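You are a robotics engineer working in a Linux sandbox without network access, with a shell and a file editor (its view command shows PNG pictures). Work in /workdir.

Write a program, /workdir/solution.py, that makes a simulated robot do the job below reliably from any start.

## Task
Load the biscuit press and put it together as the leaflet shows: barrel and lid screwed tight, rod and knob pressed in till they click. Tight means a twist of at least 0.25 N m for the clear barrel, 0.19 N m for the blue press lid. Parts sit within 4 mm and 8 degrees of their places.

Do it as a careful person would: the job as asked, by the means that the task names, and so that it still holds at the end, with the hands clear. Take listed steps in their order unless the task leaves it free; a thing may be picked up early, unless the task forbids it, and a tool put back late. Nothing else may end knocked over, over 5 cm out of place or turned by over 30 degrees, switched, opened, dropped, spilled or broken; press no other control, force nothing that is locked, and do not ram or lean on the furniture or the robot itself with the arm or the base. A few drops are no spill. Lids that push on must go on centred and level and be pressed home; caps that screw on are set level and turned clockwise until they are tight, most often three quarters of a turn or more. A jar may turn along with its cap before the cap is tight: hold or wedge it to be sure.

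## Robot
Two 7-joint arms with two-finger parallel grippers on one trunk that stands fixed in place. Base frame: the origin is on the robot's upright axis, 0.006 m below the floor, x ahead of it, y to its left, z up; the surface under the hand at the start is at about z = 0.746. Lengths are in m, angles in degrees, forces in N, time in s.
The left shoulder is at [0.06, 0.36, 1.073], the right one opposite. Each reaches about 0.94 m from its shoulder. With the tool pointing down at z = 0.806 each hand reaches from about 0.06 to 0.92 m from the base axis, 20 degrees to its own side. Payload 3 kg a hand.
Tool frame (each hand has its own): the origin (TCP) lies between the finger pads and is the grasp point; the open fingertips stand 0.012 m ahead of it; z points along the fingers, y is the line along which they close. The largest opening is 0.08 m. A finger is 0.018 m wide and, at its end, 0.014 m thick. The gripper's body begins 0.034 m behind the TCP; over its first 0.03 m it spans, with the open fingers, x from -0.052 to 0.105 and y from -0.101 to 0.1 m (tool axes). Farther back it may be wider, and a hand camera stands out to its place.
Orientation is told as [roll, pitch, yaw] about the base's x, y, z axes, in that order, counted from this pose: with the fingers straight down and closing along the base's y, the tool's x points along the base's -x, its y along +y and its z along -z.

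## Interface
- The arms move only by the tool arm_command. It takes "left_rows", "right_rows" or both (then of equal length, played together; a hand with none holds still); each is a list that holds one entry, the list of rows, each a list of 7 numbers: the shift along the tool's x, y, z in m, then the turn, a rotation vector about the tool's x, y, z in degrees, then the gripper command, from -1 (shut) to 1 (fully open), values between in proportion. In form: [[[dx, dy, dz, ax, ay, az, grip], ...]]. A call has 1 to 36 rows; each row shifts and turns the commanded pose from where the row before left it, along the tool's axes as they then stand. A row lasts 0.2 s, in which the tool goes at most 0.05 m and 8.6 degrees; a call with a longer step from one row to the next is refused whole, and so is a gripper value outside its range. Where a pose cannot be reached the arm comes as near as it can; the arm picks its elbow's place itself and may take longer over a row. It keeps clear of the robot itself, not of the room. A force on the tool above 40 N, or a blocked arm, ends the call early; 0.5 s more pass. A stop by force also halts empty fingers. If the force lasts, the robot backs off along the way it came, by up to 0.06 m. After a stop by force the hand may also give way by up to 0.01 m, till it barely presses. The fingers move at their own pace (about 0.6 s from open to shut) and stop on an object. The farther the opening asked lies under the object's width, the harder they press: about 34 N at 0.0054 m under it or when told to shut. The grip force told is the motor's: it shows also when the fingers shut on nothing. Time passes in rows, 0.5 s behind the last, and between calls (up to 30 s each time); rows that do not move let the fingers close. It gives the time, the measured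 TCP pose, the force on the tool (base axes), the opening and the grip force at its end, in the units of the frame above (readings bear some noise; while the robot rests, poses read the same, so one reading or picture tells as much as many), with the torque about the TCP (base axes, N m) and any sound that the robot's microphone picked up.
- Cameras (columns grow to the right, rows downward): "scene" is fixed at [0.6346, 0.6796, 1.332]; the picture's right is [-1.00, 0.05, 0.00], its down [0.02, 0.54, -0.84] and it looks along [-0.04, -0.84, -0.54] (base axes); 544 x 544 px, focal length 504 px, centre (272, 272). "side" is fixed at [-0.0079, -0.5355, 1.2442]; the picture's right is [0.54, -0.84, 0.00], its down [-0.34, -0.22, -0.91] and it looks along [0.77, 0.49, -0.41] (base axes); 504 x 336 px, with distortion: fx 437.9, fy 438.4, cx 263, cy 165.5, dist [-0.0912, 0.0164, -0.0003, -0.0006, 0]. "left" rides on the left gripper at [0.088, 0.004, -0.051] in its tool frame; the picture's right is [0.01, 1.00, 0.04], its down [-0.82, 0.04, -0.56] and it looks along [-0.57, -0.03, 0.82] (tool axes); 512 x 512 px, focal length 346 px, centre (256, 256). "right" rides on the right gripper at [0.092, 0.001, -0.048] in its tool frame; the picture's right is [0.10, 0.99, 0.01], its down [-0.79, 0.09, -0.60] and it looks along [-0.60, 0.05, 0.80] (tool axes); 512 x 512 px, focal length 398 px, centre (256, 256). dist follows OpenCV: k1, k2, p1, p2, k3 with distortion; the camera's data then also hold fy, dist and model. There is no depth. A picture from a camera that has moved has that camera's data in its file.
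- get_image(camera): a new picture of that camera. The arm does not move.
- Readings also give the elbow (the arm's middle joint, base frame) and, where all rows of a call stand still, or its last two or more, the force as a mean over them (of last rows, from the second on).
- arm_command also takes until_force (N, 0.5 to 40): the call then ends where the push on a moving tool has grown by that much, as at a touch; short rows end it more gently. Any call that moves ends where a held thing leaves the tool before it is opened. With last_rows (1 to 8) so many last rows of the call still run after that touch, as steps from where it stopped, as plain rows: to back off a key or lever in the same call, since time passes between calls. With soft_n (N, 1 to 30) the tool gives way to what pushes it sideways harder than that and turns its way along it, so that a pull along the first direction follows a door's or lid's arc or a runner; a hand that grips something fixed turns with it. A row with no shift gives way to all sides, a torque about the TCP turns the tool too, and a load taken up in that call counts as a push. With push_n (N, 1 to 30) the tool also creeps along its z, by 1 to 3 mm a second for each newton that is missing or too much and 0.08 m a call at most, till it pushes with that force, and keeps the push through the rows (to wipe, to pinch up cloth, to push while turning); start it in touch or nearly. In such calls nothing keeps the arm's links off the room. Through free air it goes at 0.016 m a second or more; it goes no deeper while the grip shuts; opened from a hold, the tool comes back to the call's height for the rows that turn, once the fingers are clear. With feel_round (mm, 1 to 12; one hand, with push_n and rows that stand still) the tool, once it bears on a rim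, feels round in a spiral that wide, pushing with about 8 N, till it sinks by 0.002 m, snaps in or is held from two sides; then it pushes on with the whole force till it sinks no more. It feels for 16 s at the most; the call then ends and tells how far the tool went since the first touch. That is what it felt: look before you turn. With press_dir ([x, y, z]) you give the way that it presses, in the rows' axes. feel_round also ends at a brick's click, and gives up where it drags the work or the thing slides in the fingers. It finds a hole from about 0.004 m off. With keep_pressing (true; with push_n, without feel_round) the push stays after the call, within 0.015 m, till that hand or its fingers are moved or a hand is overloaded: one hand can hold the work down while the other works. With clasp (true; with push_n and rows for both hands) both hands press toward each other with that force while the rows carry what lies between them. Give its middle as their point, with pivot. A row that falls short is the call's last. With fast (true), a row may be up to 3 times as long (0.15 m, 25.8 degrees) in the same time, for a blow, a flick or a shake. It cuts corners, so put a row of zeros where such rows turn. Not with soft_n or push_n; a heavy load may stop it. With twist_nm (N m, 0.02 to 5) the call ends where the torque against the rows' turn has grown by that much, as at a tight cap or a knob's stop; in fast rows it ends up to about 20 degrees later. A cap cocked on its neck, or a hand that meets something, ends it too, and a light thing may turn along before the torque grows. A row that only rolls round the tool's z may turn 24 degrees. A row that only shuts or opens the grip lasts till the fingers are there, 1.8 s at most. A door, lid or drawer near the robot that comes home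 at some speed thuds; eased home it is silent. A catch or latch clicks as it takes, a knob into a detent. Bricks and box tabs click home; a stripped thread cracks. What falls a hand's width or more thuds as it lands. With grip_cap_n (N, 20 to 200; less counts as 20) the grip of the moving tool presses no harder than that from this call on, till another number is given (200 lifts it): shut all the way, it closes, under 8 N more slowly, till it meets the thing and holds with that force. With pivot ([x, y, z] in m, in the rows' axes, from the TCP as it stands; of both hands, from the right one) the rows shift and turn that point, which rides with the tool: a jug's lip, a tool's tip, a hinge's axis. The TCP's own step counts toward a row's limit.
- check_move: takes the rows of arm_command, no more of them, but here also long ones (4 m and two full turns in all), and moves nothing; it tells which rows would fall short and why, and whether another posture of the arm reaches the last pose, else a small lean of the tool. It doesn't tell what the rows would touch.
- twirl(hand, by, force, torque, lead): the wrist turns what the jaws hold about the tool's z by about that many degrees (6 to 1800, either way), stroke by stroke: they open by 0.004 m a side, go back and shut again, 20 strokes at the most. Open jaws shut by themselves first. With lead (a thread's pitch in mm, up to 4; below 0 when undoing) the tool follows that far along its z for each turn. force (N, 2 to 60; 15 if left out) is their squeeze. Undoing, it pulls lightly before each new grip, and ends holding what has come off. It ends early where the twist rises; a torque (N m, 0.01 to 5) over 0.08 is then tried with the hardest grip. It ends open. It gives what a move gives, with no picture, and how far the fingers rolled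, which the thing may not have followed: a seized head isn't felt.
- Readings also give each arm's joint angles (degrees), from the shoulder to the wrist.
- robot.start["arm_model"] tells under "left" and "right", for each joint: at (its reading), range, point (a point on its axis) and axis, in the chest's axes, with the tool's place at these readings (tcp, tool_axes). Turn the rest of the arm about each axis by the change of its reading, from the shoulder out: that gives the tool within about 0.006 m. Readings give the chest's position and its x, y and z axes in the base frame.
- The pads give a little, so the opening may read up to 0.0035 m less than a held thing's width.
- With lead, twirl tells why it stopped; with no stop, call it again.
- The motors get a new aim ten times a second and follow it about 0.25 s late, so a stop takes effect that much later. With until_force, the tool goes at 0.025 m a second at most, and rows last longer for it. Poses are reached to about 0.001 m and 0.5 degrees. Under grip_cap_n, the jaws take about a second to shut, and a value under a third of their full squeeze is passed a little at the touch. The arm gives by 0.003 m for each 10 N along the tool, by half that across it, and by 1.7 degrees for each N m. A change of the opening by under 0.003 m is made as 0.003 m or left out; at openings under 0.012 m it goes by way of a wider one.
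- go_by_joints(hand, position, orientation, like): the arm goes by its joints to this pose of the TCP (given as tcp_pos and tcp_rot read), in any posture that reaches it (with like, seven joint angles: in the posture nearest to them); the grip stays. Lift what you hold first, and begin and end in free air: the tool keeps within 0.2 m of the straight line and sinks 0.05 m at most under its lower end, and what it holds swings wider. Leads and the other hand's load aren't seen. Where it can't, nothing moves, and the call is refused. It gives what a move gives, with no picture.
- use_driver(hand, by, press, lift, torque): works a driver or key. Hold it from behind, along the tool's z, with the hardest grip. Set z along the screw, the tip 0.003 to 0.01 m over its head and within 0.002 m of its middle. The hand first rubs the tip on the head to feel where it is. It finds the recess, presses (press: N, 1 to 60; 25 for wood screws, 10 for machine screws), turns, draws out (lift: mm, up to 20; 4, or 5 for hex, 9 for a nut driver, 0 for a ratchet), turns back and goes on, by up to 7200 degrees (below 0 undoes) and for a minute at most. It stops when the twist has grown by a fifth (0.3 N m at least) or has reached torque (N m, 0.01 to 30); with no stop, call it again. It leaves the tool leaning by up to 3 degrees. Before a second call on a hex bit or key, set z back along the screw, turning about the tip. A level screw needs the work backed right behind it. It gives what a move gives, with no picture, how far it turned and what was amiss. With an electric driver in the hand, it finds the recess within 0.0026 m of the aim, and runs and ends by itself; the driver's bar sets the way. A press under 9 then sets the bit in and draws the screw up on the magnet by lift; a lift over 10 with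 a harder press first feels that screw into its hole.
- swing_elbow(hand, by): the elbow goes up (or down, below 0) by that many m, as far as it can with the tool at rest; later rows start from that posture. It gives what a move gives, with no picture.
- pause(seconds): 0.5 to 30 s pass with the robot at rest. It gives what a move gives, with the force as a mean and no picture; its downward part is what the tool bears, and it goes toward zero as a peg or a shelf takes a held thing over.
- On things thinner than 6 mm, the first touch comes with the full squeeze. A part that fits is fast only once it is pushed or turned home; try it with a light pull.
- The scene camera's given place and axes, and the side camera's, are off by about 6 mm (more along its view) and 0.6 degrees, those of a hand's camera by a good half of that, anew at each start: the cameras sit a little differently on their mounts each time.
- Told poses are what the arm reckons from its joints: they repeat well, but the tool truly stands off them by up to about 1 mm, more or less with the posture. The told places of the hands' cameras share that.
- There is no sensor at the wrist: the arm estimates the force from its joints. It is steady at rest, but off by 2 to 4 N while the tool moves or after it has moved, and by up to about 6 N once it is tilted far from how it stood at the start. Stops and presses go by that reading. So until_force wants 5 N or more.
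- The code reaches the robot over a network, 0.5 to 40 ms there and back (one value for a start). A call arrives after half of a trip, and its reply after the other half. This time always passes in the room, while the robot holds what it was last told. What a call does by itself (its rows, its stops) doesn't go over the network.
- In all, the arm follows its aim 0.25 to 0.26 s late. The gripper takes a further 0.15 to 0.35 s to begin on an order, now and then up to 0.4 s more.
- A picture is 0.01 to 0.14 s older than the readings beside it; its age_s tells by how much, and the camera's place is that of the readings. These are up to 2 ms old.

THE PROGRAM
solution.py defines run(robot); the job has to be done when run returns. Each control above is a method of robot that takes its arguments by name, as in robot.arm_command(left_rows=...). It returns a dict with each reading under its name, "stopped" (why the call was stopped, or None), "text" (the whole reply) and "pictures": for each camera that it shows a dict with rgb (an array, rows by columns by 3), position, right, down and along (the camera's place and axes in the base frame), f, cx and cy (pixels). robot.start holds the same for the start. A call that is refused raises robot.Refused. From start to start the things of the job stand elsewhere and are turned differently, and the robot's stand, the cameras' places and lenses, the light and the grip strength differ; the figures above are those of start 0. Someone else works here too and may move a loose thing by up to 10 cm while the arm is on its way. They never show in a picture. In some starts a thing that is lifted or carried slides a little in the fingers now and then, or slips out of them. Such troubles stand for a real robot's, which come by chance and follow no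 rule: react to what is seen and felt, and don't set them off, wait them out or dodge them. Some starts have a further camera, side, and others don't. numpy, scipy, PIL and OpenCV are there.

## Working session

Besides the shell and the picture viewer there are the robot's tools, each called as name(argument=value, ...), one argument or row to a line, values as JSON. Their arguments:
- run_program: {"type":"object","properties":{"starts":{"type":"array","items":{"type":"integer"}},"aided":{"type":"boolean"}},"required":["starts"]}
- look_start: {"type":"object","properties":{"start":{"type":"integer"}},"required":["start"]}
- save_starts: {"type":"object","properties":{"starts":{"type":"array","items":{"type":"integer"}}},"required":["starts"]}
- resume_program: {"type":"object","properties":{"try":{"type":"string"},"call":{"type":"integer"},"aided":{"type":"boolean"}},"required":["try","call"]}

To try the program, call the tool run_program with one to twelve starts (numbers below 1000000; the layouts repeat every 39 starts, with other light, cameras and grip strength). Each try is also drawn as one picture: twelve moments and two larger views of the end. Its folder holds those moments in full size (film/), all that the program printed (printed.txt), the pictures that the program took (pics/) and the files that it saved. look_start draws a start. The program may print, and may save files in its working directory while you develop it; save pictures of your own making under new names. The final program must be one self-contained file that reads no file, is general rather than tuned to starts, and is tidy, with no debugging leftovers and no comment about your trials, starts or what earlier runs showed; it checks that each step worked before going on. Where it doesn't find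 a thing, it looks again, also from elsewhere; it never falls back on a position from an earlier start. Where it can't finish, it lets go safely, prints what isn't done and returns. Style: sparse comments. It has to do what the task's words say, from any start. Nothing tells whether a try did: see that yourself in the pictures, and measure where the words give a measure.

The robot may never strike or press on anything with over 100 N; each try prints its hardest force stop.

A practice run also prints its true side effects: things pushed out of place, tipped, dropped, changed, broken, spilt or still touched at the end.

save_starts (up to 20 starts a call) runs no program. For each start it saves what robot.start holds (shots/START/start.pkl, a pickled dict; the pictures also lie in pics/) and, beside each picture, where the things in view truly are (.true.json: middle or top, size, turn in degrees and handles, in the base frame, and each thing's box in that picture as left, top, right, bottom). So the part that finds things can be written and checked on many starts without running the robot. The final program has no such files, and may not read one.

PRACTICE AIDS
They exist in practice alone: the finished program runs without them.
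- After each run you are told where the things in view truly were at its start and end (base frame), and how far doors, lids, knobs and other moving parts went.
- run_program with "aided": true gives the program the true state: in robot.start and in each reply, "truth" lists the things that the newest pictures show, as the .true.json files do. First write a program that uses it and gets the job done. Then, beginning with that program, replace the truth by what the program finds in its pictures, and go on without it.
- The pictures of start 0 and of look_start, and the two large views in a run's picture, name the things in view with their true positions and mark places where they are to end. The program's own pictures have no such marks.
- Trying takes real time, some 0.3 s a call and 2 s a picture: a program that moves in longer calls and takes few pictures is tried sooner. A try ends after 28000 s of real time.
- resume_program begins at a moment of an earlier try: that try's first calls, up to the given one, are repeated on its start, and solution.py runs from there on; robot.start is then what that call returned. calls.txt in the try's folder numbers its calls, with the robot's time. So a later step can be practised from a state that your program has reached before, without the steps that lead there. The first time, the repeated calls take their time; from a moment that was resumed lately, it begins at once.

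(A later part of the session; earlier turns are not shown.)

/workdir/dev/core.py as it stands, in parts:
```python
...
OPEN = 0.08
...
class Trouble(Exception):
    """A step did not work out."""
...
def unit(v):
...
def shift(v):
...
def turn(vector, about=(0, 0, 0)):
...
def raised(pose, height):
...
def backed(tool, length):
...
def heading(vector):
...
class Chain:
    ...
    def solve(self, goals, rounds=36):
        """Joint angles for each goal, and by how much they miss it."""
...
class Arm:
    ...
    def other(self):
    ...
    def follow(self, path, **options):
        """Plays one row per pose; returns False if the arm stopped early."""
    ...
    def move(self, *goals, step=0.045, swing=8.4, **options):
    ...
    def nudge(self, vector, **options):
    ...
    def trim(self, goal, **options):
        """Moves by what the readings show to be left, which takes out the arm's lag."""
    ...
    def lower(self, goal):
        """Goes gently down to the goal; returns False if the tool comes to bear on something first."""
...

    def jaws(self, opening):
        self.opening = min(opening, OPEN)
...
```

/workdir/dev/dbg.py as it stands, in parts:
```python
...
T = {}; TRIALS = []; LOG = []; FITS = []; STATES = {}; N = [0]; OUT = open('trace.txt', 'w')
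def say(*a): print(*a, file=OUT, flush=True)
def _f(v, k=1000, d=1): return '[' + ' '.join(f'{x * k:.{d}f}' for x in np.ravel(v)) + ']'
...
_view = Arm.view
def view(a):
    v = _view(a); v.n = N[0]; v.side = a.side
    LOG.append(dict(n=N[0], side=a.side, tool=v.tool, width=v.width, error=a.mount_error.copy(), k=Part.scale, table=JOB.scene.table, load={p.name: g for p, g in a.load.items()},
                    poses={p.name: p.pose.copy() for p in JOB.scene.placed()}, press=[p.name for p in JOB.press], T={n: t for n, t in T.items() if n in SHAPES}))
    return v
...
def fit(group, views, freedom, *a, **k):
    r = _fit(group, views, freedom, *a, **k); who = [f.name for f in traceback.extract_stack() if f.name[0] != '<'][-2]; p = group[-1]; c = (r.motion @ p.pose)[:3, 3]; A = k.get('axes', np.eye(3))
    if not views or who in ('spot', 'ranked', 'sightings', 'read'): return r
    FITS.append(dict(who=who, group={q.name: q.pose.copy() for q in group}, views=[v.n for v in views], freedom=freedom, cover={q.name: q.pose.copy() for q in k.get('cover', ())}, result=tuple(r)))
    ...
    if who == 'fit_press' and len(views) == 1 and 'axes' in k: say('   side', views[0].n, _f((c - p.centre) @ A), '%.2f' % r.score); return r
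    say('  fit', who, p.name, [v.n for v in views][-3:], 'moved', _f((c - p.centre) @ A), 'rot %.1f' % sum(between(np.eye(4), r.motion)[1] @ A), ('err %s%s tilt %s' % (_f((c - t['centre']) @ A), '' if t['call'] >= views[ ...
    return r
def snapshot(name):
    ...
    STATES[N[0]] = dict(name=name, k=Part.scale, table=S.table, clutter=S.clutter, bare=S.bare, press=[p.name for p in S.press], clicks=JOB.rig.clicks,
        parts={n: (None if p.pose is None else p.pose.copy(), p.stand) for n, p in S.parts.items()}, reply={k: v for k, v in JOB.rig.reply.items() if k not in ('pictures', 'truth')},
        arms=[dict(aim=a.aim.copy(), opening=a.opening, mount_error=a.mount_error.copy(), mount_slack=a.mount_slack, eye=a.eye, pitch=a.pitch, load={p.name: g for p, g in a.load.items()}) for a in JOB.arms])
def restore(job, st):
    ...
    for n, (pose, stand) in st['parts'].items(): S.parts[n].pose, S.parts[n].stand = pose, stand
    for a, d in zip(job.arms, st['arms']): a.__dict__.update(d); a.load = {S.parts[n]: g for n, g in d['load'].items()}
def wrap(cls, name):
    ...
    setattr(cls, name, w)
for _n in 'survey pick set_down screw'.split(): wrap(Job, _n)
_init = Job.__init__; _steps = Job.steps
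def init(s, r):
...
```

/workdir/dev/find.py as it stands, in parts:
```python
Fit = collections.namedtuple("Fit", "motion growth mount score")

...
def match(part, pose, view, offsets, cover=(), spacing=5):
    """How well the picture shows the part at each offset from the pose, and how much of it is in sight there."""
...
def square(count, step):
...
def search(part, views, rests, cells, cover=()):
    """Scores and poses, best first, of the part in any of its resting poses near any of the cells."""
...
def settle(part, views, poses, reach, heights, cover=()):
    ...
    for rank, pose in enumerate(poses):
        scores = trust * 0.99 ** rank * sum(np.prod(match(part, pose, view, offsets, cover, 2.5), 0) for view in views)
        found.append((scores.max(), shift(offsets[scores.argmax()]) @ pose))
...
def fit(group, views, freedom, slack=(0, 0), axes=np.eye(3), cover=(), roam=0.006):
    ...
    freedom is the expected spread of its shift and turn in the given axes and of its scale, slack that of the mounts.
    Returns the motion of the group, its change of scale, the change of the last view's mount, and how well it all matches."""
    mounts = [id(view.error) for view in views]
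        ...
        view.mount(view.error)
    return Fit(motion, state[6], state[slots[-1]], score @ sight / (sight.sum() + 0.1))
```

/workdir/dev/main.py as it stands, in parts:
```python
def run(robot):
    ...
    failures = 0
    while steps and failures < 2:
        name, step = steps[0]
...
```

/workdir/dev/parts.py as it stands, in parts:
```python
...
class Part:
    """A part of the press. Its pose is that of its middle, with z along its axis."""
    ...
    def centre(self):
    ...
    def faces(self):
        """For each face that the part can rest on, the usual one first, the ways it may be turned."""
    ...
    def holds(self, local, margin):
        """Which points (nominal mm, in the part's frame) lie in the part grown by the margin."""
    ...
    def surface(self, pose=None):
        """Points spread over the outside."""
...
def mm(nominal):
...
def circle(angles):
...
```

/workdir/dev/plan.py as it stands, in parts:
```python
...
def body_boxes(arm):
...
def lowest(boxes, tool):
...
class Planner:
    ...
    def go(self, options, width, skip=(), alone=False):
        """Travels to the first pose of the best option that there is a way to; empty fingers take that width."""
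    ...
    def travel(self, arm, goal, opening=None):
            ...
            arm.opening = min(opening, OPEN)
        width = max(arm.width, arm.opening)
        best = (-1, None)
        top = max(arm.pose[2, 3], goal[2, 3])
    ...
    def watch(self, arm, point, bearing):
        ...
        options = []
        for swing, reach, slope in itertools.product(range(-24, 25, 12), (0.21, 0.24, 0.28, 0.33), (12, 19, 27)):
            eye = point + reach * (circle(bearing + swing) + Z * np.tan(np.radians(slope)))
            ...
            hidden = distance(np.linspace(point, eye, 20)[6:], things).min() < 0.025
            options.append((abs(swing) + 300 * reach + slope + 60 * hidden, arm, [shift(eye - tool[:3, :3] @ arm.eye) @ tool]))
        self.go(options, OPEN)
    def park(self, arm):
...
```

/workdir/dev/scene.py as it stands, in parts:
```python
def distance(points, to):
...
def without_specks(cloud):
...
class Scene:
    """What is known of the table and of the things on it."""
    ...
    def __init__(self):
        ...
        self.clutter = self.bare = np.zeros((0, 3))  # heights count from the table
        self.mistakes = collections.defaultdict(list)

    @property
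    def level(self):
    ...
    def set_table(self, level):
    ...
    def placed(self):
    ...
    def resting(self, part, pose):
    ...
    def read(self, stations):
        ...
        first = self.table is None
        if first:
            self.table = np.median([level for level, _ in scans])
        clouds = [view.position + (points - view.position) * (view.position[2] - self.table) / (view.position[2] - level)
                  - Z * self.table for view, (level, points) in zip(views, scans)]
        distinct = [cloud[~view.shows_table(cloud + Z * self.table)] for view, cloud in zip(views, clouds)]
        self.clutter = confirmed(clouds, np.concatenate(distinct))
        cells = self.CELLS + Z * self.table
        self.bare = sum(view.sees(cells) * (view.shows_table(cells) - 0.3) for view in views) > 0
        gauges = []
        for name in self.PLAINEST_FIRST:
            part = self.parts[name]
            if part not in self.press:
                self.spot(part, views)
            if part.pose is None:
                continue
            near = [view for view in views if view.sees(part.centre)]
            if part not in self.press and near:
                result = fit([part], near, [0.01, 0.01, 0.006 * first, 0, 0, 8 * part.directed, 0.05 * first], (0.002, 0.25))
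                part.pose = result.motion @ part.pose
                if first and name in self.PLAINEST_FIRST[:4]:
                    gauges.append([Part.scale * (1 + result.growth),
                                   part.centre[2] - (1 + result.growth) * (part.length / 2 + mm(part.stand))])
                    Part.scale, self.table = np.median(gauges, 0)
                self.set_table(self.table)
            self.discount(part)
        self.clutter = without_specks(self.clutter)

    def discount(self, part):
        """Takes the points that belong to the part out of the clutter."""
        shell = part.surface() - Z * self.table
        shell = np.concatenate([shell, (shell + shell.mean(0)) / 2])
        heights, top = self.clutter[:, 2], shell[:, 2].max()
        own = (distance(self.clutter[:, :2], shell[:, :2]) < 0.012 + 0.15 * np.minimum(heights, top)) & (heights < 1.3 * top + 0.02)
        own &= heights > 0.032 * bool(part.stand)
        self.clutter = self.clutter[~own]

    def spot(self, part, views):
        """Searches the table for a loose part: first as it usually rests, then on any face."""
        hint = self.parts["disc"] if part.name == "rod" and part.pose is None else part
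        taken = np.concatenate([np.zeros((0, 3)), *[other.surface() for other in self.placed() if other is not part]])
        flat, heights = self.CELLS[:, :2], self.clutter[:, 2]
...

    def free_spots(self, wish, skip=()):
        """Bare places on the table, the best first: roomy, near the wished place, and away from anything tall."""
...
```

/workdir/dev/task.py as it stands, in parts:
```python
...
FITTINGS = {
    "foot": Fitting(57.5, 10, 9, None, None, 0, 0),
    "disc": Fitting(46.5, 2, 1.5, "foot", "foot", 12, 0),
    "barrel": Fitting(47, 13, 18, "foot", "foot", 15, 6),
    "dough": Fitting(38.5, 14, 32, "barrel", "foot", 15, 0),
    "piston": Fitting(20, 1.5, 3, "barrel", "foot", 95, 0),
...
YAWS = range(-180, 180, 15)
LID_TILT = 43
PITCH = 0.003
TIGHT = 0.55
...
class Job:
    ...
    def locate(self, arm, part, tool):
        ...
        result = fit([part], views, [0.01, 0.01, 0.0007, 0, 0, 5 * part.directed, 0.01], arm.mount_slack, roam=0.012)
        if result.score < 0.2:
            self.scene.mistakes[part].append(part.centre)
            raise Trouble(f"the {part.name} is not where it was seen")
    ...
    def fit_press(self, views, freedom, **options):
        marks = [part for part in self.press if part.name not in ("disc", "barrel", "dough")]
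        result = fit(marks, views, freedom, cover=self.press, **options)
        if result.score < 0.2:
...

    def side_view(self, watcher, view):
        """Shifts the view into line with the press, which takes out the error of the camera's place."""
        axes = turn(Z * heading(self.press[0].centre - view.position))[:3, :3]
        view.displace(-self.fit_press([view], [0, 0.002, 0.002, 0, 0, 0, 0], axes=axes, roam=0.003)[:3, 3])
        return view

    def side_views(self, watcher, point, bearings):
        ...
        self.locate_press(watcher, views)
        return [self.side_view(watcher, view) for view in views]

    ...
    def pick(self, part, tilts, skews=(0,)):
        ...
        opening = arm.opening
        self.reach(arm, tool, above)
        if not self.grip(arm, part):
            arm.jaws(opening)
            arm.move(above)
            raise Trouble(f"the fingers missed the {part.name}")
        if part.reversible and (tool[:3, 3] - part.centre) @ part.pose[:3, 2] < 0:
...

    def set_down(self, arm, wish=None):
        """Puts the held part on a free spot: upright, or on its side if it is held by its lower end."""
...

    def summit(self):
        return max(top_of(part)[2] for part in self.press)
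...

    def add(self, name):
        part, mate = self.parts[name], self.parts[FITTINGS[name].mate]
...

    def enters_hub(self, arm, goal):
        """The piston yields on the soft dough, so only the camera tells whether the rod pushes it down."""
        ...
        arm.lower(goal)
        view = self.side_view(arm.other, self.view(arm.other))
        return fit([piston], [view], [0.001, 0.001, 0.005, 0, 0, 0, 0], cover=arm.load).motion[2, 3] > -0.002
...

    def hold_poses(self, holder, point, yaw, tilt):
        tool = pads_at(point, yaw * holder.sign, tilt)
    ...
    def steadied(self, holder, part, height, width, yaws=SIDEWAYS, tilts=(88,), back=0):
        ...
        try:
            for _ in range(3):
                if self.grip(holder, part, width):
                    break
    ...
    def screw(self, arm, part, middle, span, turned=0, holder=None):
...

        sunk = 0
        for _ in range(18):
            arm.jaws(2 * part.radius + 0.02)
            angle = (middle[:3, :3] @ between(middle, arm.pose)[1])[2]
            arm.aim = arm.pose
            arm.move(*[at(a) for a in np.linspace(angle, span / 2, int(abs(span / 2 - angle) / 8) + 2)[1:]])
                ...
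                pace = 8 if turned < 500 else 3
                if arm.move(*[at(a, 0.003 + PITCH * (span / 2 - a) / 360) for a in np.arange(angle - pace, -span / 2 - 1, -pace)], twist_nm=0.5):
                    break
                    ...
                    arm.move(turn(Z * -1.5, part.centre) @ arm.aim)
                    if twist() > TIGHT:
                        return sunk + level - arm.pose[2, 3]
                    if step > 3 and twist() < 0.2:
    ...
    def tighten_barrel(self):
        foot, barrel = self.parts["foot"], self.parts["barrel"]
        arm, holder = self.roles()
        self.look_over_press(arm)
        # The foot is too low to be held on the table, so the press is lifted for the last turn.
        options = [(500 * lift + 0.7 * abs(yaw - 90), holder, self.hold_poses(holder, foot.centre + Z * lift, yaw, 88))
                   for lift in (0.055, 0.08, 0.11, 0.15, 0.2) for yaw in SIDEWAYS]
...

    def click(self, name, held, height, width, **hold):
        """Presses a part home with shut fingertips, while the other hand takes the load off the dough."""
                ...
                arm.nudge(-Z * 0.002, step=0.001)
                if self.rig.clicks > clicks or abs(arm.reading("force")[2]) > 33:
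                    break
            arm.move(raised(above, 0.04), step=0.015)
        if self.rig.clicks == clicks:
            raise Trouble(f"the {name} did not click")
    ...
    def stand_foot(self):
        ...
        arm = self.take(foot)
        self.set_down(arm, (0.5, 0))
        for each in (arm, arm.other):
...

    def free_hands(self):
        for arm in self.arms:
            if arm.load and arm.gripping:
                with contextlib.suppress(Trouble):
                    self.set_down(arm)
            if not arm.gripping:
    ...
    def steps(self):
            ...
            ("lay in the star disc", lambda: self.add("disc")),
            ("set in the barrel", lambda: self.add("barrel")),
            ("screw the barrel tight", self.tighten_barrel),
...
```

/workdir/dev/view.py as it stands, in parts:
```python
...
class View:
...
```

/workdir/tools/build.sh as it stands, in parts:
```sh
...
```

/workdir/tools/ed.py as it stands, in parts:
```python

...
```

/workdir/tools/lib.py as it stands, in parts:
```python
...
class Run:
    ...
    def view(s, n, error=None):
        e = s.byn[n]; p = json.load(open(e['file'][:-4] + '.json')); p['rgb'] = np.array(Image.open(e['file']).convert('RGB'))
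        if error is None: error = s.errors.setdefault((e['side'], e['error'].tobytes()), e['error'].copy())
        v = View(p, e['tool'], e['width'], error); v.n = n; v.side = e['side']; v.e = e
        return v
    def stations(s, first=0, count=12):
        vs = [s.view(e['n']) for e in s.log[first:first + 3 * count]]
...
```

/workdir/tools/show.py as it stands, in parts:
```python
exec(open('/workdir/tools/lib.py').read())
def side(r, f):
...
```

```bash
cd /workdir && cp -r dev dev_bak6 && python3 - <<'E'
exec(open('/workdir/tools/ed.py').read())
# core
sub('core','''    def jaws(self, opening):''','''    def feel_in(self):
        """Presses down and circles until the held part sinks onto the one below."""
        self.follow([self.aim] * 10, push_n=8, feel_round=5, press_dir=(-self.pose[2, :3]).tolist())
        self.aim = self.pose

    def jaws(self, opening):''')
# find
sub('find','"motion growth mount score")','"motion growth mount score worst")')
sub('find','score @ sight / (sight.sum() + 0.1))','score @ sight / (sight.sum() + 0.1), score[sight > 0.3].min(initial=1))')
sub('find',"and how well it all matches.","and how well it matches,\n    on the whole and at worst.")
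# scene
sub('scene','''        self.mistakes = collections.defaultdict(list)
''','''        self.mistakes = collections.defaultdict(list)
        self.backdrop = []  # the first survey's pictures, with the parts blanked
''')
span('scene','        gauges = []\n','    def discount','''        if first:
            self.gauge(views)
        else:
            self.update(views)
        self.clutter = without_specks(self.clutter)

    def gauge(self, views):
        """Finds the parts for the first time; the plainest ones give the scale and the table's height."""
        gauges = []
        for name in self.PLAINEST_FIRST:
            part = self.parts[name]
            if not self.spot(part, views):
                continue
            growth = self.sharpen(part, views, 0.006, 0.05)
            if len(gauges) < 4:
                gauges.append([Part.scale * growth, part.centre[2] - growth * (part.centre[2] - self.resting(part, part.pose)[2, 3] * 0 - part.surface()[:, 2].min() + mm(part.stand))])
                Part.scale, self.table = np.median(gauges, 0)
            self.set_table(self.table)
            self.discount(part)
        self.backdrop = views
        for view, part in itertools.product(views, self.placed()):
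            view.blank(part.centre + 1.3 * (part.surface() - part.centre))

    def update(self, views):
        """Searches for the parts that are no longer where they were."""
        lost = []
        for part in map(self.parts.get, self.PLAINEST_FIRST):
            if part in self.press[1:]:
                continue
            if part.pose is None or self.doubts(part, part.pose) or self.presence(part, part.pose, views) < 0.17:
                lost.append(part)
            else:
                self.discount(part)
        for part in lost:
            before = part.pose
            found = self.spot(part, views, lost)
            if found:
                self.sharpen(part, views)
                self.discount(part)
            if part in self.press:
                travel = part.centre - before[:3, 3] if found and not part.lying else np.zeros(3)
                part.pose = before
                for member in self.press:
                    member.pose = shift(travel * [1, 1, 0]) @ member.pose
            elif part.name == "barrel" and found and not part.lying and before is not None and abs(before[2, 2]) > 0.9:
                part.pose[:3, :3] = turn(X * 180 * (before[2, 2] < 0))[:3, :3]
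            elif part.name == "barrel":
                part.reversible = True
        for part in self.press[1:]:
            self.discount(part)

    def doubts(self, part, pose):
        return sum(np.linalg.norm(pose[:2, 3] - wrong[:2]) < 0.012 for wrong in self.mistakes[part])

    def presence(self, part, pose, views):
        """How well the views show the part at about that pose."""
        found = [np.max(match(part, pose, view, square(3, 0.0015), self.press), 1) for view in views if view.sees(pose[:3, 3])]
        return sum(score * sight for score, sight in found) / (0.5 + sum(sight for _, sight in found))

    def sharpen(self, part, views, rise=0, growth=0):
        near = [view for view in views if view.sees(part.centre)] or views
        result = fit([part], near, [0.01, 0.01, rise, 0, 0, 8 * part.directed, growth], (0.002, 0.25))
        part.pose = result.motion @ part.pose
        return 1 + result.growth

''')
sub('scene',"(part.centre[2] - self.resting(part, part.pose)[2, 3] * 0 - part.surface()[:, 2].min() + mm(part.stand))","(self.resting(part, part.pose)[2, 3] - self.table)")
span('scene','    def spot(','    def free_spots','''    def spot(self, part, views, lost=()):
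        """Searches the table for a part: first as it usually rests, then on any face."""
        hint = self.parts["disc"] if part.name == "rod" and part.pose is None else part
        moved = part.pose is not None and self.presence(part, part.pose, views) < 0.17
        taken = [other.surface()[:, :2] for other in self.placed() if other not in (part, *lost, *self.press[1:])]
        flat, heights = self.CELLS[:, :2], self.clutter[:, 2]
        vacant = distance(flat, np.concatenate([np.zeros((0, 2)), *taken])) > 0.008

        def weight(pose):
            if hint.pose is None:
                return 1
            apart = np.linalg.norm(pose[:2, 3] - hint.centre[:2])
            return np.interp(apart, [0.11, 0.4], [1, 0.7]) if hint is part else 0.5 ** (abs(apart - mm(73)) > 0.02)

        found = [(0, part.stand, None)]
        usual, *others = part.faces()
        for face, part.stand in [(usual, part.stand), *[(face, 0) for face in [usual] * bool(part.stand) + others]]:
            rests = [self.resting(part, rest) for rest in face]
            top = part.surface(rests[0])[:, 2].max() - self.table
            where = vacant.copy()
            if len(rests) > 1:
                fitting = (heights > 0.8 * top - 0.008) & (heights < top + 0.02)
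                where &= distance(flat, self.clutter[fitting, :2]) < max(part.length / 2, 0.035)
                where &= distance(flat, self.clutter[heights > 0.14, :2]) > 0.06
            if moved:
                where |= vacant & (np.linalg.norm(flat - part.centre[:2], axis=1) < 0.15)
            scored = [(score * weight(pose), pose) for score, pose in search(part, views, rests, self.CELLS[where], self.press)]
            for score, pose in sorted(scored, key=lambda item: -item[0])[:60]:
                if moved:  # what looked like the part before it moved is something else
                    score -= 0.8 * weight(pose) * max(0, self.presence(part, pose, self.backdrop) - 0.05)
                found.append((score * 0.6 ** (0 if moved else self.doubts(part, pose)), part.stand, pose))
            if not lost and max(item[0] for item in found) > 0.22:
                break
        score, stand, pose = max(found, key=lambda item: item[0])
        self.found = found
        part.stand, part.pose = (stand, pose) if score > 0.13 else found[0][1:]
        return part.pose is not None

''')
# plan
sub('plan','''        width = max(arm.width, arm.opening)
        best''','''        way = goal[:3, 3] - arm.pose[:3, 3]
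        if arm.load and way[2] > 0.04 and np.hypot(*way[:2]) > 0.16:  # a load is carried low and lifted late
            with contextlib.suppress(Cramped):
                self.travel(arm, shift(-0.12 * unit(way * [1, 1, 0]) + Z * (0.005 - way[2])) @ goal)
        width = max(arm.width, arm.opening)
        best''')
sub('plan',"(0.21, 0.24, 0.28, 0.33), (12, 19, 27)):","(0.2, 0.23, 0.27, 0.32), (13, 20, 26, 33)):")
sub('plan',"300 * reach + slope + 60 * hidden","300 * reach + 2 * abs(slope - 26) + 60 * hidden")
# task
sub('task','''        if result.score < 0.2:
            self.scene.mistakes''','''        if result.score < 0.3 or result.worst < 0.2:
            self.scene.mistakes''')
sub('task','''("disc", "barrel", "dough")]
        result = fit(marks,''','''("disc", "barrel", "dough")]
        result = fit(marks or self.press,''')
sub('task','''    def side_view(self, watcher, view):
        """Shifts the view into line with the press, which takes out the error of the camera's place."""
        axes = turn(Z * heading(self.press[0].centre - view.position))[:3, :3]
        view.displace(-self.fit_press([view], [0, 0.002, 0.002, 0, 0, 0, 0], axes=axes, roam=0.003)[:3, 3])
        return view
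''','''    def astray(self, view, reach):
        """How far off its reckoned place, sideways and upward, the view shows the press."""
        axes = turn(Z * heading(self.press[0].centre - view.position))[:3, :3]
        return self.fit_press([view], [0, reach, reach, 0, 0, 0, 0], axes=axes, roam=reach)[:3, 3]

    def side_view(self, view):
        """Shifts the view into line with the press, which takes out the error of the camera's place."""
        view.displace(-self.astray(view, 0.003))
        return view
''')
sub('task',"self.side_view(watcher, view)","self.side_view(view)")
sub('task',"self.side_view(arm.other, self.view(arm.other))","self.side_view(self.view(arm.other))")
sub('task','''        if result.score < 0.2:
            raise Trouble("the foot is not''','''        if result.worst < 0.35:
            raise Trouble("the foot is not''')
sub('find',"trust * 0.99 ** rank * sum(","trust * (0.88 if rank else 1) * sum(")
sub('task','''        self.reach(arm, tool, above)
        if not self.grip(arm, part):''','''        self.reach(arm, tool, above)
        if top_of(part)[2] < self.scene.table + 0.005:
            arm.lower(raised(tool, -0.006))
            arm.nudge(Z * 0.0015)
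        if not self.grip(arm, part):''')
span('task','    def set_down','    def summit','''    def work_spots(self, part, wish):
        """Free spots, first those at which either hand has room to hold the barrel from the side."""
        spots = list(itertools.islice(self.scene.free_spots(wish, [part]), 25))
        for spot in spots:
            with contextlib.suppress(Cramped):
                for arm in self.arms:
                    self.plan.rank(self.holds(arm, spot + Z * (self.scene.table + mm(90) - 0.02), *BARREL_HOLD), OPEN, [part], True)
                yield spot
        yield from spots

    def set_down(self, arm, spots=()):
        """Puts the held part on a free spot: upright, or on its side if it is held by its lower end."""
        (part, grip), = arm.load.items()
        part.stand = 0
        rest = np.linalg.inv(grip)
        if rest[2, 2] > 0.2:
            rest = turn(unit(np.cross(Z, rest[:3, 2])) * 90) @ rest
        options = []
        for rank, spot in zip(range(5), itertools.chain(spots, self.scene.free_spots((0.5, 0.25 * arm.sign), [part]))):
            for yaw in YAWS:
                tool = self.scene.resting(part, shift(spot) @ turn(Z * yaw) @ rest @ grip) @ np.linalg.inv(grip)
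                tool = raised(tool, max(0, self.scene.table + 0.005 - lowest(body_boxes(arm), tool)))
                options.append((10 * rank, arm, [raised(tool, 0.03), tool]))
        tool = self.plan.go(options, arm.width + 0.014)[1][1]
        arm.lower(raised(tool, -0.002))
        part.pose = self.scene.resting(part, shift(part.centre - (tool @ grip)[:3, 3]) @ tool @ grip)
        self.release(arm, 0.04)

    def take(self, part, lying_too=False):
        """Picks a part up the way its fitting needs, by way of a free spot if it lies wrong or is hard to get at."""
        cleared = [part, *self.press]
        for _ in range(7):
            self.withdraw()
            if part.pose is None:
                raise Trouble(f"the {part.name} is not to be seen")
            inverted = part.pose[2, 2] < -0.7 and not part.reversible
            if not inverted and (lying_too or not part.lying):
                with contextlib.suppress(Cramped):
                    return self.pick(part, {"barrel": (0,), "lid": (LID_TILT,)}.get(part.name, TILTS))
            neighbours = [other for other in self.scene.placed() if other not in cleared and not other.stand
                          and np.linalg.norm(other.centre - part.centre) < 0.14]
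            neighbours.sort(key=lambda other: np.linalg.norm(other.centre - part.centre))
            for one, tilts, skews in [(part, (47, 42) if inverted else TILTS, (0,)),
                                      *[(one, (*TILTS, 47), (0, 20, -20, 35, -35)) for one in (part, *neighbours)]]:
                with contextlib.suppress(Cramped):
                    arm = self.pick(one, tilts, skews)
                    break
            else:
                break
            cleared.append(one)
            self.set_down(arm)
        raise Trouble(f"the {part.name} cannot be taken")

''')
span('task','    def add(self, name)','    def enters_hub','''    def entry(self, arm, mate, yaw):
        """The tool pose that holds the part upright over its mate, level with the top of the press."""
        (part, grip), = arm.load.items()
        tool = np.linalg.inv(grip)
        return shift([*top_of(mate)[:2], self.summit() + part.length / 2]) @ turn(Z * (yaw + 90 - heading(tool[:3, 1]))) @ tool

    def present(self, arm, mate):
        """Holds the part over its mate and has the other hand look at both; returns the tool's yaw."""
        part, = arm.load
        # The hand keeps out of the watcher's way; the handle goes crosswise to the hand that will steady the rod.
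        hand = np.concatenate([corners(*box) for box in body_boxes(arm)])
        options = []
        for yaw in YAWS:
            entry = self.entry(arm, mate, yaw)
            bulk = (hand @ entry[:3, :3].T @ circle(arm.other.sign * BEARINGS).T).max()
            options.append((500 * bulk + 5 * bool(part.bar) * abs((yaw + 90) % 180 - 90), arm, [raised(entry, 0.03)]))
        yaw = heading(self.plan.go(options, arm.width)[1][0][:3, 1]) - 90
        self.sight(arm, mate, self.side_views(arm.other, top_of(mate)))
        if part.name != "rod":
            self.plan.park(arm.other)
        return yaw

    def add(self, name):
        part, mate = self.parts[name], self.parts[FITTINGS[name].mate]
        arm = self.take(part, lying_too=name == "rod")
        self.rig.clicks = 0
        entry = self.entry(arm, mate, self.present(arm, mate))
        for height in (0.008, 0.004):
            arm.trim(raised(entry, height), step=0.008)
        self.sink(arm, entry)
        self.release(arm, 0.01)
        part.pose = shift([*mate.centre[:2], self.seat(part, True)]) @ turn(Z * heading(part.pose[:3, 0]))
        part.stand = 0
        self.press.append(part)
        arm.nudge(Z * (self.summit() + 0.05 - arm.pose[2, 3]), step=0.015)
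        arm.jaws(OPEN)
        self.check(part, [self.view(arm)] if name == "disc" else self.side_views(arm.other, part.centre))

    def sink(self, arm, entry):
        """Lowers the held part from the entry pose as far as the fingers can go, feeling for the way in."""
        part, = arm.load
        threaded = part.name in ("barrel", "lid")
        depth = self.summit() + part.length / 2 - (self.seat(part) + 0.002 if threaded else self.seat(part, True))
        if part.name in ("disc", "dough", "piston"):
            depth = min(depth, lowest(finger_boxes(0), entry) - self.summit() - (0.004 if part.name == "dough" else 0.001))
        elif part.name == "collar":
            depth = entry[2, 3] + 0.028 - self.summit()
        slack = mm(10) - 0.0045 if threaded else 0.004
        goal, hops, ledge = raised(entry, -depth), iter(HOPS), np.inf
        while (hop := next(hops, None)) is not None:
            aim = shift(hop) @ goal
            arm.trim(raised(aim, max(0, arm.pose[2, 3] - goal[2, 3] - 0.0015)))
            if part.name == "rod" and not self.enters_hub(arm, raised(aim, depth - 0.005)):
                arm.nudge(Z * 0.009)
                continue
            arrived = arm.lower(aim)
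            short = arm.pose[2, 3] - goal[2, 3]
            if short < ledge - 0.004:
                goal, hops, ledge = aim, iter(HOPS[1:]), short
            if arrived or short < slack or threaded and short < min(ledge - 0.0013, slack + 0.002):
                return
            ledge = max(ledge, short)
            arm.nudge(Z * 0.005)
        arm.trim(raised(entry, 0.03), step=0.01)
        raise Trouble(f"the {part.name} does not go in")

''')
span('task','    def hold_poses','        try:\n            for _ in range(3):','''    def holds(self, holder, point, yaws=SIDEWAYS, tilts=(88,)):
        options = []
        for yaw, tilt in itertools.product(yaws, tilts):
            tool = pads_at(point, yaw * holder.sign, tilt)
            options.append((0.7 * abs(yaw - yaws[0]) + 3 * abs(tilt - tilts[0]), holder, [backed(tool, 0.09), backed(tool, 0.04), tool]))
        return options

    @contextlib.contextmanager
    def steadied(self, holder, part, height, width, yaws=SIDEWAYS, tilts=(88,), back=0):
        """Holds the press from the side at that height."""
        opening = min(OPEN, mm(width) + 0.04)
        poses = self.plan.go(self.holds(holder, [*part.centre[:2], height], yaws, tilts), opening, self.press, alone=True)[1]
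        astray = self.astray(self.view(holder), 0.012)
        if abs(astray[2]) > 0.006:
            raise Trouble("the press is not at the height it should be")
        start, near, tool = shift(astray * [1, 1, 0]) @ poses
        holder.move(near, step=0.02)
        self.reach(holder, backed(tool, back), start)
''')
span('task','        options = [(500 * lift + 0.7','    def click','''        options = [(500 * lift + cost, *option) for lift in (0.055, 0.08, 0.11, 0.15, 0.2)
                   for cost, *option in self.holds(holder, foot.centre + Z * lift)]
        lift = self.plan.rank(options, OPEN, self.press, alone=True)[0][1][-1][2, 3] - foot.centre[2] + 0.005
        with self.enclosed(arm, barrel, (-90, -75, -105), 0, 120) as middle:
            self.screw(arm, barrel, middle, 120)
            barrel.pose[2, 3], middle[2, 3] = self.seat(barrel), arm.pose[2, 3]
            arm.load = {part: np.linalg.solve(arm.pose, part.pose) for part in self.press}
            try:
                arm.move(raised(arm.pose, 0.01), raised(middle, lift), step=0.02)
                arm.load = {}
                with self.steadied(holder, foot, foot.centre[2], 57):
                    self.screw(arm, barrel, arm.pose, 80, 720, holder)
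            finally:
                arm.load = {}
                if arm.gripping:
                    landing = raised(arm.pose, middle[2, 3] - arm.pose[2, 3])
                    arm.trim(raised(landing, 0.03), step=0.02)
                    arm.lower(raised(landing, -0.01))
                for part in self.press:
                    part.pose = shift([*part.centre[:2], self.seat(part)])

    def holding_barrel(self, holder):
        barrel = self.parts["barrel"]
        return self.steadied(holder, barrel, top_of(barrel)[2] - mm(10) - 0.02, 46, *BARREL_HOLD)

    def tighten_lid(self):
        lid = self.parts["lid"]
        arm, holder = self.roles()
        self.look_over_press(arm)
        with self.enclosed(arm, lid, LID_YAWS, LID_TILT, 80) as middle, self.holding_barrel(holder):
            self.screw(arm, lid, middle, 80, 0, holder)
        lid.pose[2, 3] = self.seat(lid)

    def try_lid(self):
        """The barrel's ends look alike, but only one takes the lid's thread: over the other the lid slides right home."""
        barrel, lid = self.parts["barrel"], self.parts["lid"]
        self.set_down(self.take(barrel, lying_too=True), self.work_spots(barrel, (0.34, 0)))
        press, self.press[:] = self.press[:], [barrel]
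        try:
            self.look_over_press(self.roles()[0])
            arm = self.take(lid)
            home = lid.centre * [1, 1, 0]
            self.present(arm, barrel)
            entries = [self.entry(arm, barrel, yaw * arm.sign) for yaw in LID_YAWS]
            options = [(10 * rank, arm, [raised(entry, 0.03), entry]) for rank, entry in enumerate(entries)]
            entry = self.plan.go(options, arm.width, [barrel])[1][1]
            with self.holding_barrel(arm.other):
                arm.trim(shift([0.006, 0, 0.008]) @ entry, step=0.01)
                arm.lower(shift([0.006, 0, -0.008]) @ entry)
                rim = arm.pose[2, 3]
                arm.nudge(Z * 0.005)
                arm.trim(raised(entry, arm.pose[2, 3] - entry[2, 3]))
                arm.lower(raised(entry, -0.015))
                if arm.pose[2, 3] > rim - mm(10) + 0.002:
                    arm.feel_in()
                sunk = rim - arm.pose[2, 3]
                arm.nudge(Z * 0.04, step=0.005)
        finally:
            self.press[:] = press
        if sunk > mm(10) - 0.002:
            barrel.pose = barrel.pose @ turn(X * 180)
        barrel.reversible = sunk < 0.001
        self.set_down(arm, [home])
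        if barrel.reversible:
            raise Trouble("the lid did not go onto the barrel")

''')
sub('task','''        arm, holder = self.roles()
        clicks = self.rig.clicks
''','''        arm, holder = self.roles()
''')
sub('task',"if self.rig.clicks > clicks or abs","if self.rig.clicks or abs")
sub('task',"if self.rig.clicks == clicks:","if not self.rig.clicks:")
sub('task',"self.set_down(arm, (0.5, 0))","self.set_down(arm, self.work_spots(foot, (0.5, 0)))")
span('task','    def free_hands','        with contextlib.suppress(Trouble):\n            self.withdraw()','''    def add_barrel(self):
        if self.parts["barrel"].reversible:
            self.try_lid()
        self.add("barrel")

    def free_hands(self):
        for arm in self.arms:
            if arm.load and arm.gripping:
                with contextlib.suppress(Trouble):
                    self.plan.park(arm.other)
                with contextlib.suppress(Trouble):
                    self.set_down(arm)
            if not arm.gripping:
                for part in arm.load:
                    part.pose = self.scene.resting(part, part.pose)
                arm.load = {}
''')
sub('task','lambda: self.add("barrel")','self.add_barrel')
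sub('task','''LID_TILT = 43
''','''BEARINGS = np.array([35, 72, 110])
BARREL_HOLD = (100, 90, 110, 120), (88, 83)
LID_YAWS, LID_TILT = (68, 80, 56, 92), 43
HOPS = [hop for count in (5, 9, 21, 45) for hop in sorted(square(4, 0.0008), key=np.linalg.norm)[:count]]
''')
sub('task',"twist_nm=0.5","twist_nm=0.4")
sub('task','''                    if twist() > TIGHT:
''','''                    if twist() > max(TIGHT - 0.04 * strains, 0.4):  # a weak grip slips before it reaches the full twist
''')
sub('task','''                        break
                angle = (middle''','''                        break
                    strains += step > 3 and twist() > 0.33
                angle = (middle''')
sub('task',"        sunk = 0\n        for _ in range(18):","        sunk = strains = 0\n        for _ in range(18):")
sub('main',"failures < 2","failures < 4")
sub('dbg',"'score %.2f' % r.score)","'score %.2f %.2f' % (r.score, r.worst))")
sub('dbg',"('spot', 'ranked', 'sightings', 'read')","('spot', 'sharpen')")
sub('dbg',"'survey pick set_down screw'","'survey pick set_down screw try_lid sink'")
sub('dbg',"parts={n: (None if p.pose is None else p.pose.copy(), p.stand) for","rev=S.parts['barrel'].reversible, parts={n: (None if p.pose is None else p.pose.copy(), p.stand) for")
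sub('dbg',"    for a, d in zip(job.arms, st['arms'])","    S.parts['barrel'].reversible = st.get('rev', True)\n    for a, d in zip(job.arms, st['arms'])")
sub('dbg',"_init = Job.__init__","""_spot = Scene.spot
def spot(s, part, views, lost=()):
    r = _spot(s, part, views, lost); t = T.get(part.name); f = sorted(s.found, key=lambda x: -x[0]); b = f[0]
    rival = next((x[0] for x in f if x[2] is not None and np.linalg.norm(x[2][:3, 3] - b[2][:3, 3]) > 0.03), 0) if b[2] is not None else 0
    say('   spot', part.name, r and _f(part.centre, d=0), r and 'z%.1f' % part.pose[2, 2], part.stand, 'score %.2f rival %.2f' % (b[0], rival), *(['err', _f(part.centre - t['centre'], d=0) if r else t['centre'], 'tilt', t.get('tilt')] if t else []))
    return r
Scene.spot = spot
_update = Scene.update
def update(s, views):
    say('   presence', *['%s %.2f' % (p.name, s.presence(p, p.pose, views)) + ('/%.0f' % (1e3 * np.linalg.norm(p.centre - T[p.name]['centre'])) if p.name in T else '') for p in s.placed() if p not in s.press[1:]])
    _update(s, views)
Scene.update = update
_init = Job.__init__""")
sub('dbg',"    v = _view(a); v.n = N[0]; v.side = a.side\n","    v = _view(a); v.n = N[0]; v.side = a.side\n    if len(LOG) > 160: os.makedirs('more', exist_ok=True); cv2.imwrite(f'more/{N[0]}.png', v.image[..., ::-1].astype(np.uint8))\n")
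sub('dbg',"LOG.append(dict(n=N[0], side=a.side,","LOG.append(dict(n=N[0], cam=(v.told.copy(), v.focal, v.centre), side=a.side,")
s=open('/workdir/tools/lib.py').read()
s=s.replace("        e = s.byn[n]; p = json.load(open(e['file'][:-4] + '.json')); p['rgb']","        e = s.byn[n]\n        if os.path.exists(f'{s.dir}/more/{n}.png'): e['file'] = f'{s.dir}/more/{n}.png'\n        if 'cam' in e: m, f, c = e['cam']; p = dict(position=m[:3, 3], right=m[:3, 0], down=m[:3, 1], along=m[:3, 2], f=f, cx=c[0] + .5, cy=c[1] + .5)\n        else: p = json.load(open(e['file'][:-4] + '.json'))\n        p['rgb']")
open('/workdir/tools/lib.py','w').write(s)
E
tools/build.sh; cat tools/mock.py tools/mockall.sh; df -h /workdir | tail -1
```

```text
1746 ../solution.py
"""Kinematic dry run of the planner on the true layouts."""
import pickle,sys,time,traceback; sys.path.insert(0,'tools')
from tab import truth
for f in 'core parts view find scene plan task main'.split(): exec(compile(open(f'dev/{f}.py').read(),f'dev/{f}.py','exec'))
cv2.setNumThreads(1)
class Mock:
    def __init__(s,st):
        s.start=st; s.r={k:v for k,v in st.items() if k not in('pictures',)}; s.r['stopped']=None; s.t=0; s.calls=0; s.pics=0; s.w={}
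        s.p={h:tool_pose(st[h+'_tcp_pos']) for h in('left','right')}
    def get_image(s,camera): s.pics+=1; return s.start
    def arm_command(s,**a):
        h='left' if 'left_rows' in a else 'right'; s.calls+=1; s.t+=.5
        assert 1<=len(a[h+'_rows'][0])<=36
        for r in a[h+'_rows'][0]:
            assert np.linalg.norm(r[:3])<=.05 and np.linalg.norm(r[3:6])<=(24 if np.abs(r[:5]).max()<1e-6 else 8.6),r
            s.p[h]=s.p[h]@shift(r[:3])@turn(r[3:6]); s.t+=.2
        s.r=dict(s.r); s.r[h+'_tcp_pos']=s.p[h][:3,3]; s.r[h+'_tcp_rot']=Rotation.from_matrix((s.p[h]@turn(Y*180))[:3,:3]).as_euler('xyz',degrees=True)
        s.r[h+'_gripper_width']=max((r[6]+1)*.04,s.w.get(h,0)); s.r[h+'_finger_force']=5; s.r['heard']='snap'
        if (r[6]+1)*.04>s.w.get(h,0)+.002: s.w[h]=0
        return s.r
def short(n): return 'dough' if 'dough' in n else n.split()[-1]
def read(S,stations):
    S.table=zt; Part.scale=k; pts=[np.zeros((0,3))]
    for n,t in TT.items():
        if short(n) in SHAPES and 'biscuit' not in n:
            S.parts[short(n)].pose=shift(t['centre'])@turn(Z*t['yaw'])@(turn(Y*90) if short(n)=='barrel' else np.eye(4)); continue
        a,b,c=t['size']; g=np.stack(np.meshgrid(np.arange(-a/2,a/2+.004,.007),np.arange(-b/2,b/2+.004,.007),[0.]),-1).reshape(-1,3); P=shift([*t['centre'][:2],0])@turn(Z*t['yaw'])
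        g[:,2]=t['foot_top_z'][1]-zt
        if 'leaflet' in n: g[:,2]=np.minimum(c,(g[:,1]*np.sign(P[0,1])+b/2)*1.96)
        if max(a,b)<.6: pts.append(apply(P,g))
    S.clutter=np.concatenate(pts); S.bare=(S.CELLS[:,0]>.33)&(abs(S.CELLS[:,1])<.6)
Scene.read=read
fit=lambda *a,**k: Fit(np.eye(4),0,np.zeros(6),1)
Job.touch_table=lambda s,spot:None
_v=Planner.watch
def vantage(s,arm,point,bearing):
    _v(s,arm,point,bearing); t=arm.pose; e=apply(t,arm.eye)-point; sw=round((heading(e)-bearing+180)%360-180); r=round(100*np.hypot(*e[:2])); sl=round(np.degrees(np.arctan2(e[2],np.hypot(*e[:2])))); out.append('<'+(f's{sw}' if sw else '')+(f'r{r}' if r>24 else '')+(f'e{sl}' if sl>12 else '')+'>'); return t
Planner.watch=vantage
_g=Job.grip
def grip(s,arm,part,width=None): M.w[arm.side]=mm(width or FITTINGS[part.name].width); return _g(s,arm,part,width)
Job.grip=grip
def screw(s,arm,part,middle,span,turned=0,holder=None):
    r=s.plan.room(arm,[turn(Z*a,part.centre)@middle for a in np.linspace(-span/2,span/2,9)],OPEN,s.press)[0]; out.append(f'screw{r.min()*1000:.0f}'); arm.move(turn(Z*-span/2,part.centre)@middle); grip(s,arm,part); return .006*(turned==0)
Job.screw=screw
_p=Job.pick
def pick(s,part,*a):
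    arm=_p(s,part,*a); t=np.degrees(np.arcsin(-arm.pose[2,0]*-1)); r=s.plan.room(arm,raised(arm.pose,-.03),arm.width+.008,[part])[0][0]
    out.append(f"{part.name[:3]}{arm.side[0].upper()}{'' if abs(t)<1 else round(t)}"+(f'({r*1000:.0f})' if r<.004 else '')); return arm
Job.pick=pick
_t=Planner.travel
def travel(s,arm,goal,opening=None):
    try: _t(s,arm,goal,opening)
    except Cramped:
        e=lambda p:np.round([*p[:3,3]*1000,*Rotation.from_matrix((p@turn(Y*180))[:3,:3]).as_euler('xyz',degrees=True)]).astype(int)
        print('   ',st,arm.side,e(arm.pose),e(goal),''.join('!' if r<-.5 else 'x' if r<=0 else '.' for r in s.room(arm,[arm.pose,*s.route(arm,goal,max(arm.pose[2,3],goal[2,3])+.15,True,.15)],max(arm.width,arm.opening),stretch=.008)[0])); raise
Planner.travel=travel
for st in map(int,sys.argv[1:]):
    TT=truth(st); zt=TT['press foot']['foot_top_z'][0] if 'press foot' in TT else TT['blue press lid']['foot_top_z'][0]; k=TT['clear barrel']['size'][2]/.1
    M=Mock(pickle.load(open(f'shots/{st}/start.pkl','rb'))); job=Job(M); out=[]; t0=time.time()
    for name,step in job.steps():
        try: step()
        except Trouble as e: out.append(f'FAIL[{name}: {e} @{[f.name for f in traceback.extract_tb(e.__traceback__)][-4:-1]}]'); break
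    print(st,np.round(job.parts["foot"].centre[:2],2),*out,f'| {M.t:.0f}s {M.calls}c {M.pics}p cpu{time.time()-t0:.0f}',flush=True)
export OMP_NUM_THREADS=1; python3 -W ignore tools/mock.py $(seq 0 2 38) > /tmp/a.txt 2>&1 & python3 -W ignore tools/mock.py $(seq 1 2 38) > /tmp/b.txt 2>&1; wait; cat /tmp/a.txt /tmp/b.txt | sort -n > /tmp/mock.txt; grep -E 'FAIL|^ |screw-|Error' /tmp/mock.txt | sed 's/<[^>]*>//g; s/  */ /g' | cut -c1-230
/dev/vda        252G  3.4G   78G   5% /
```

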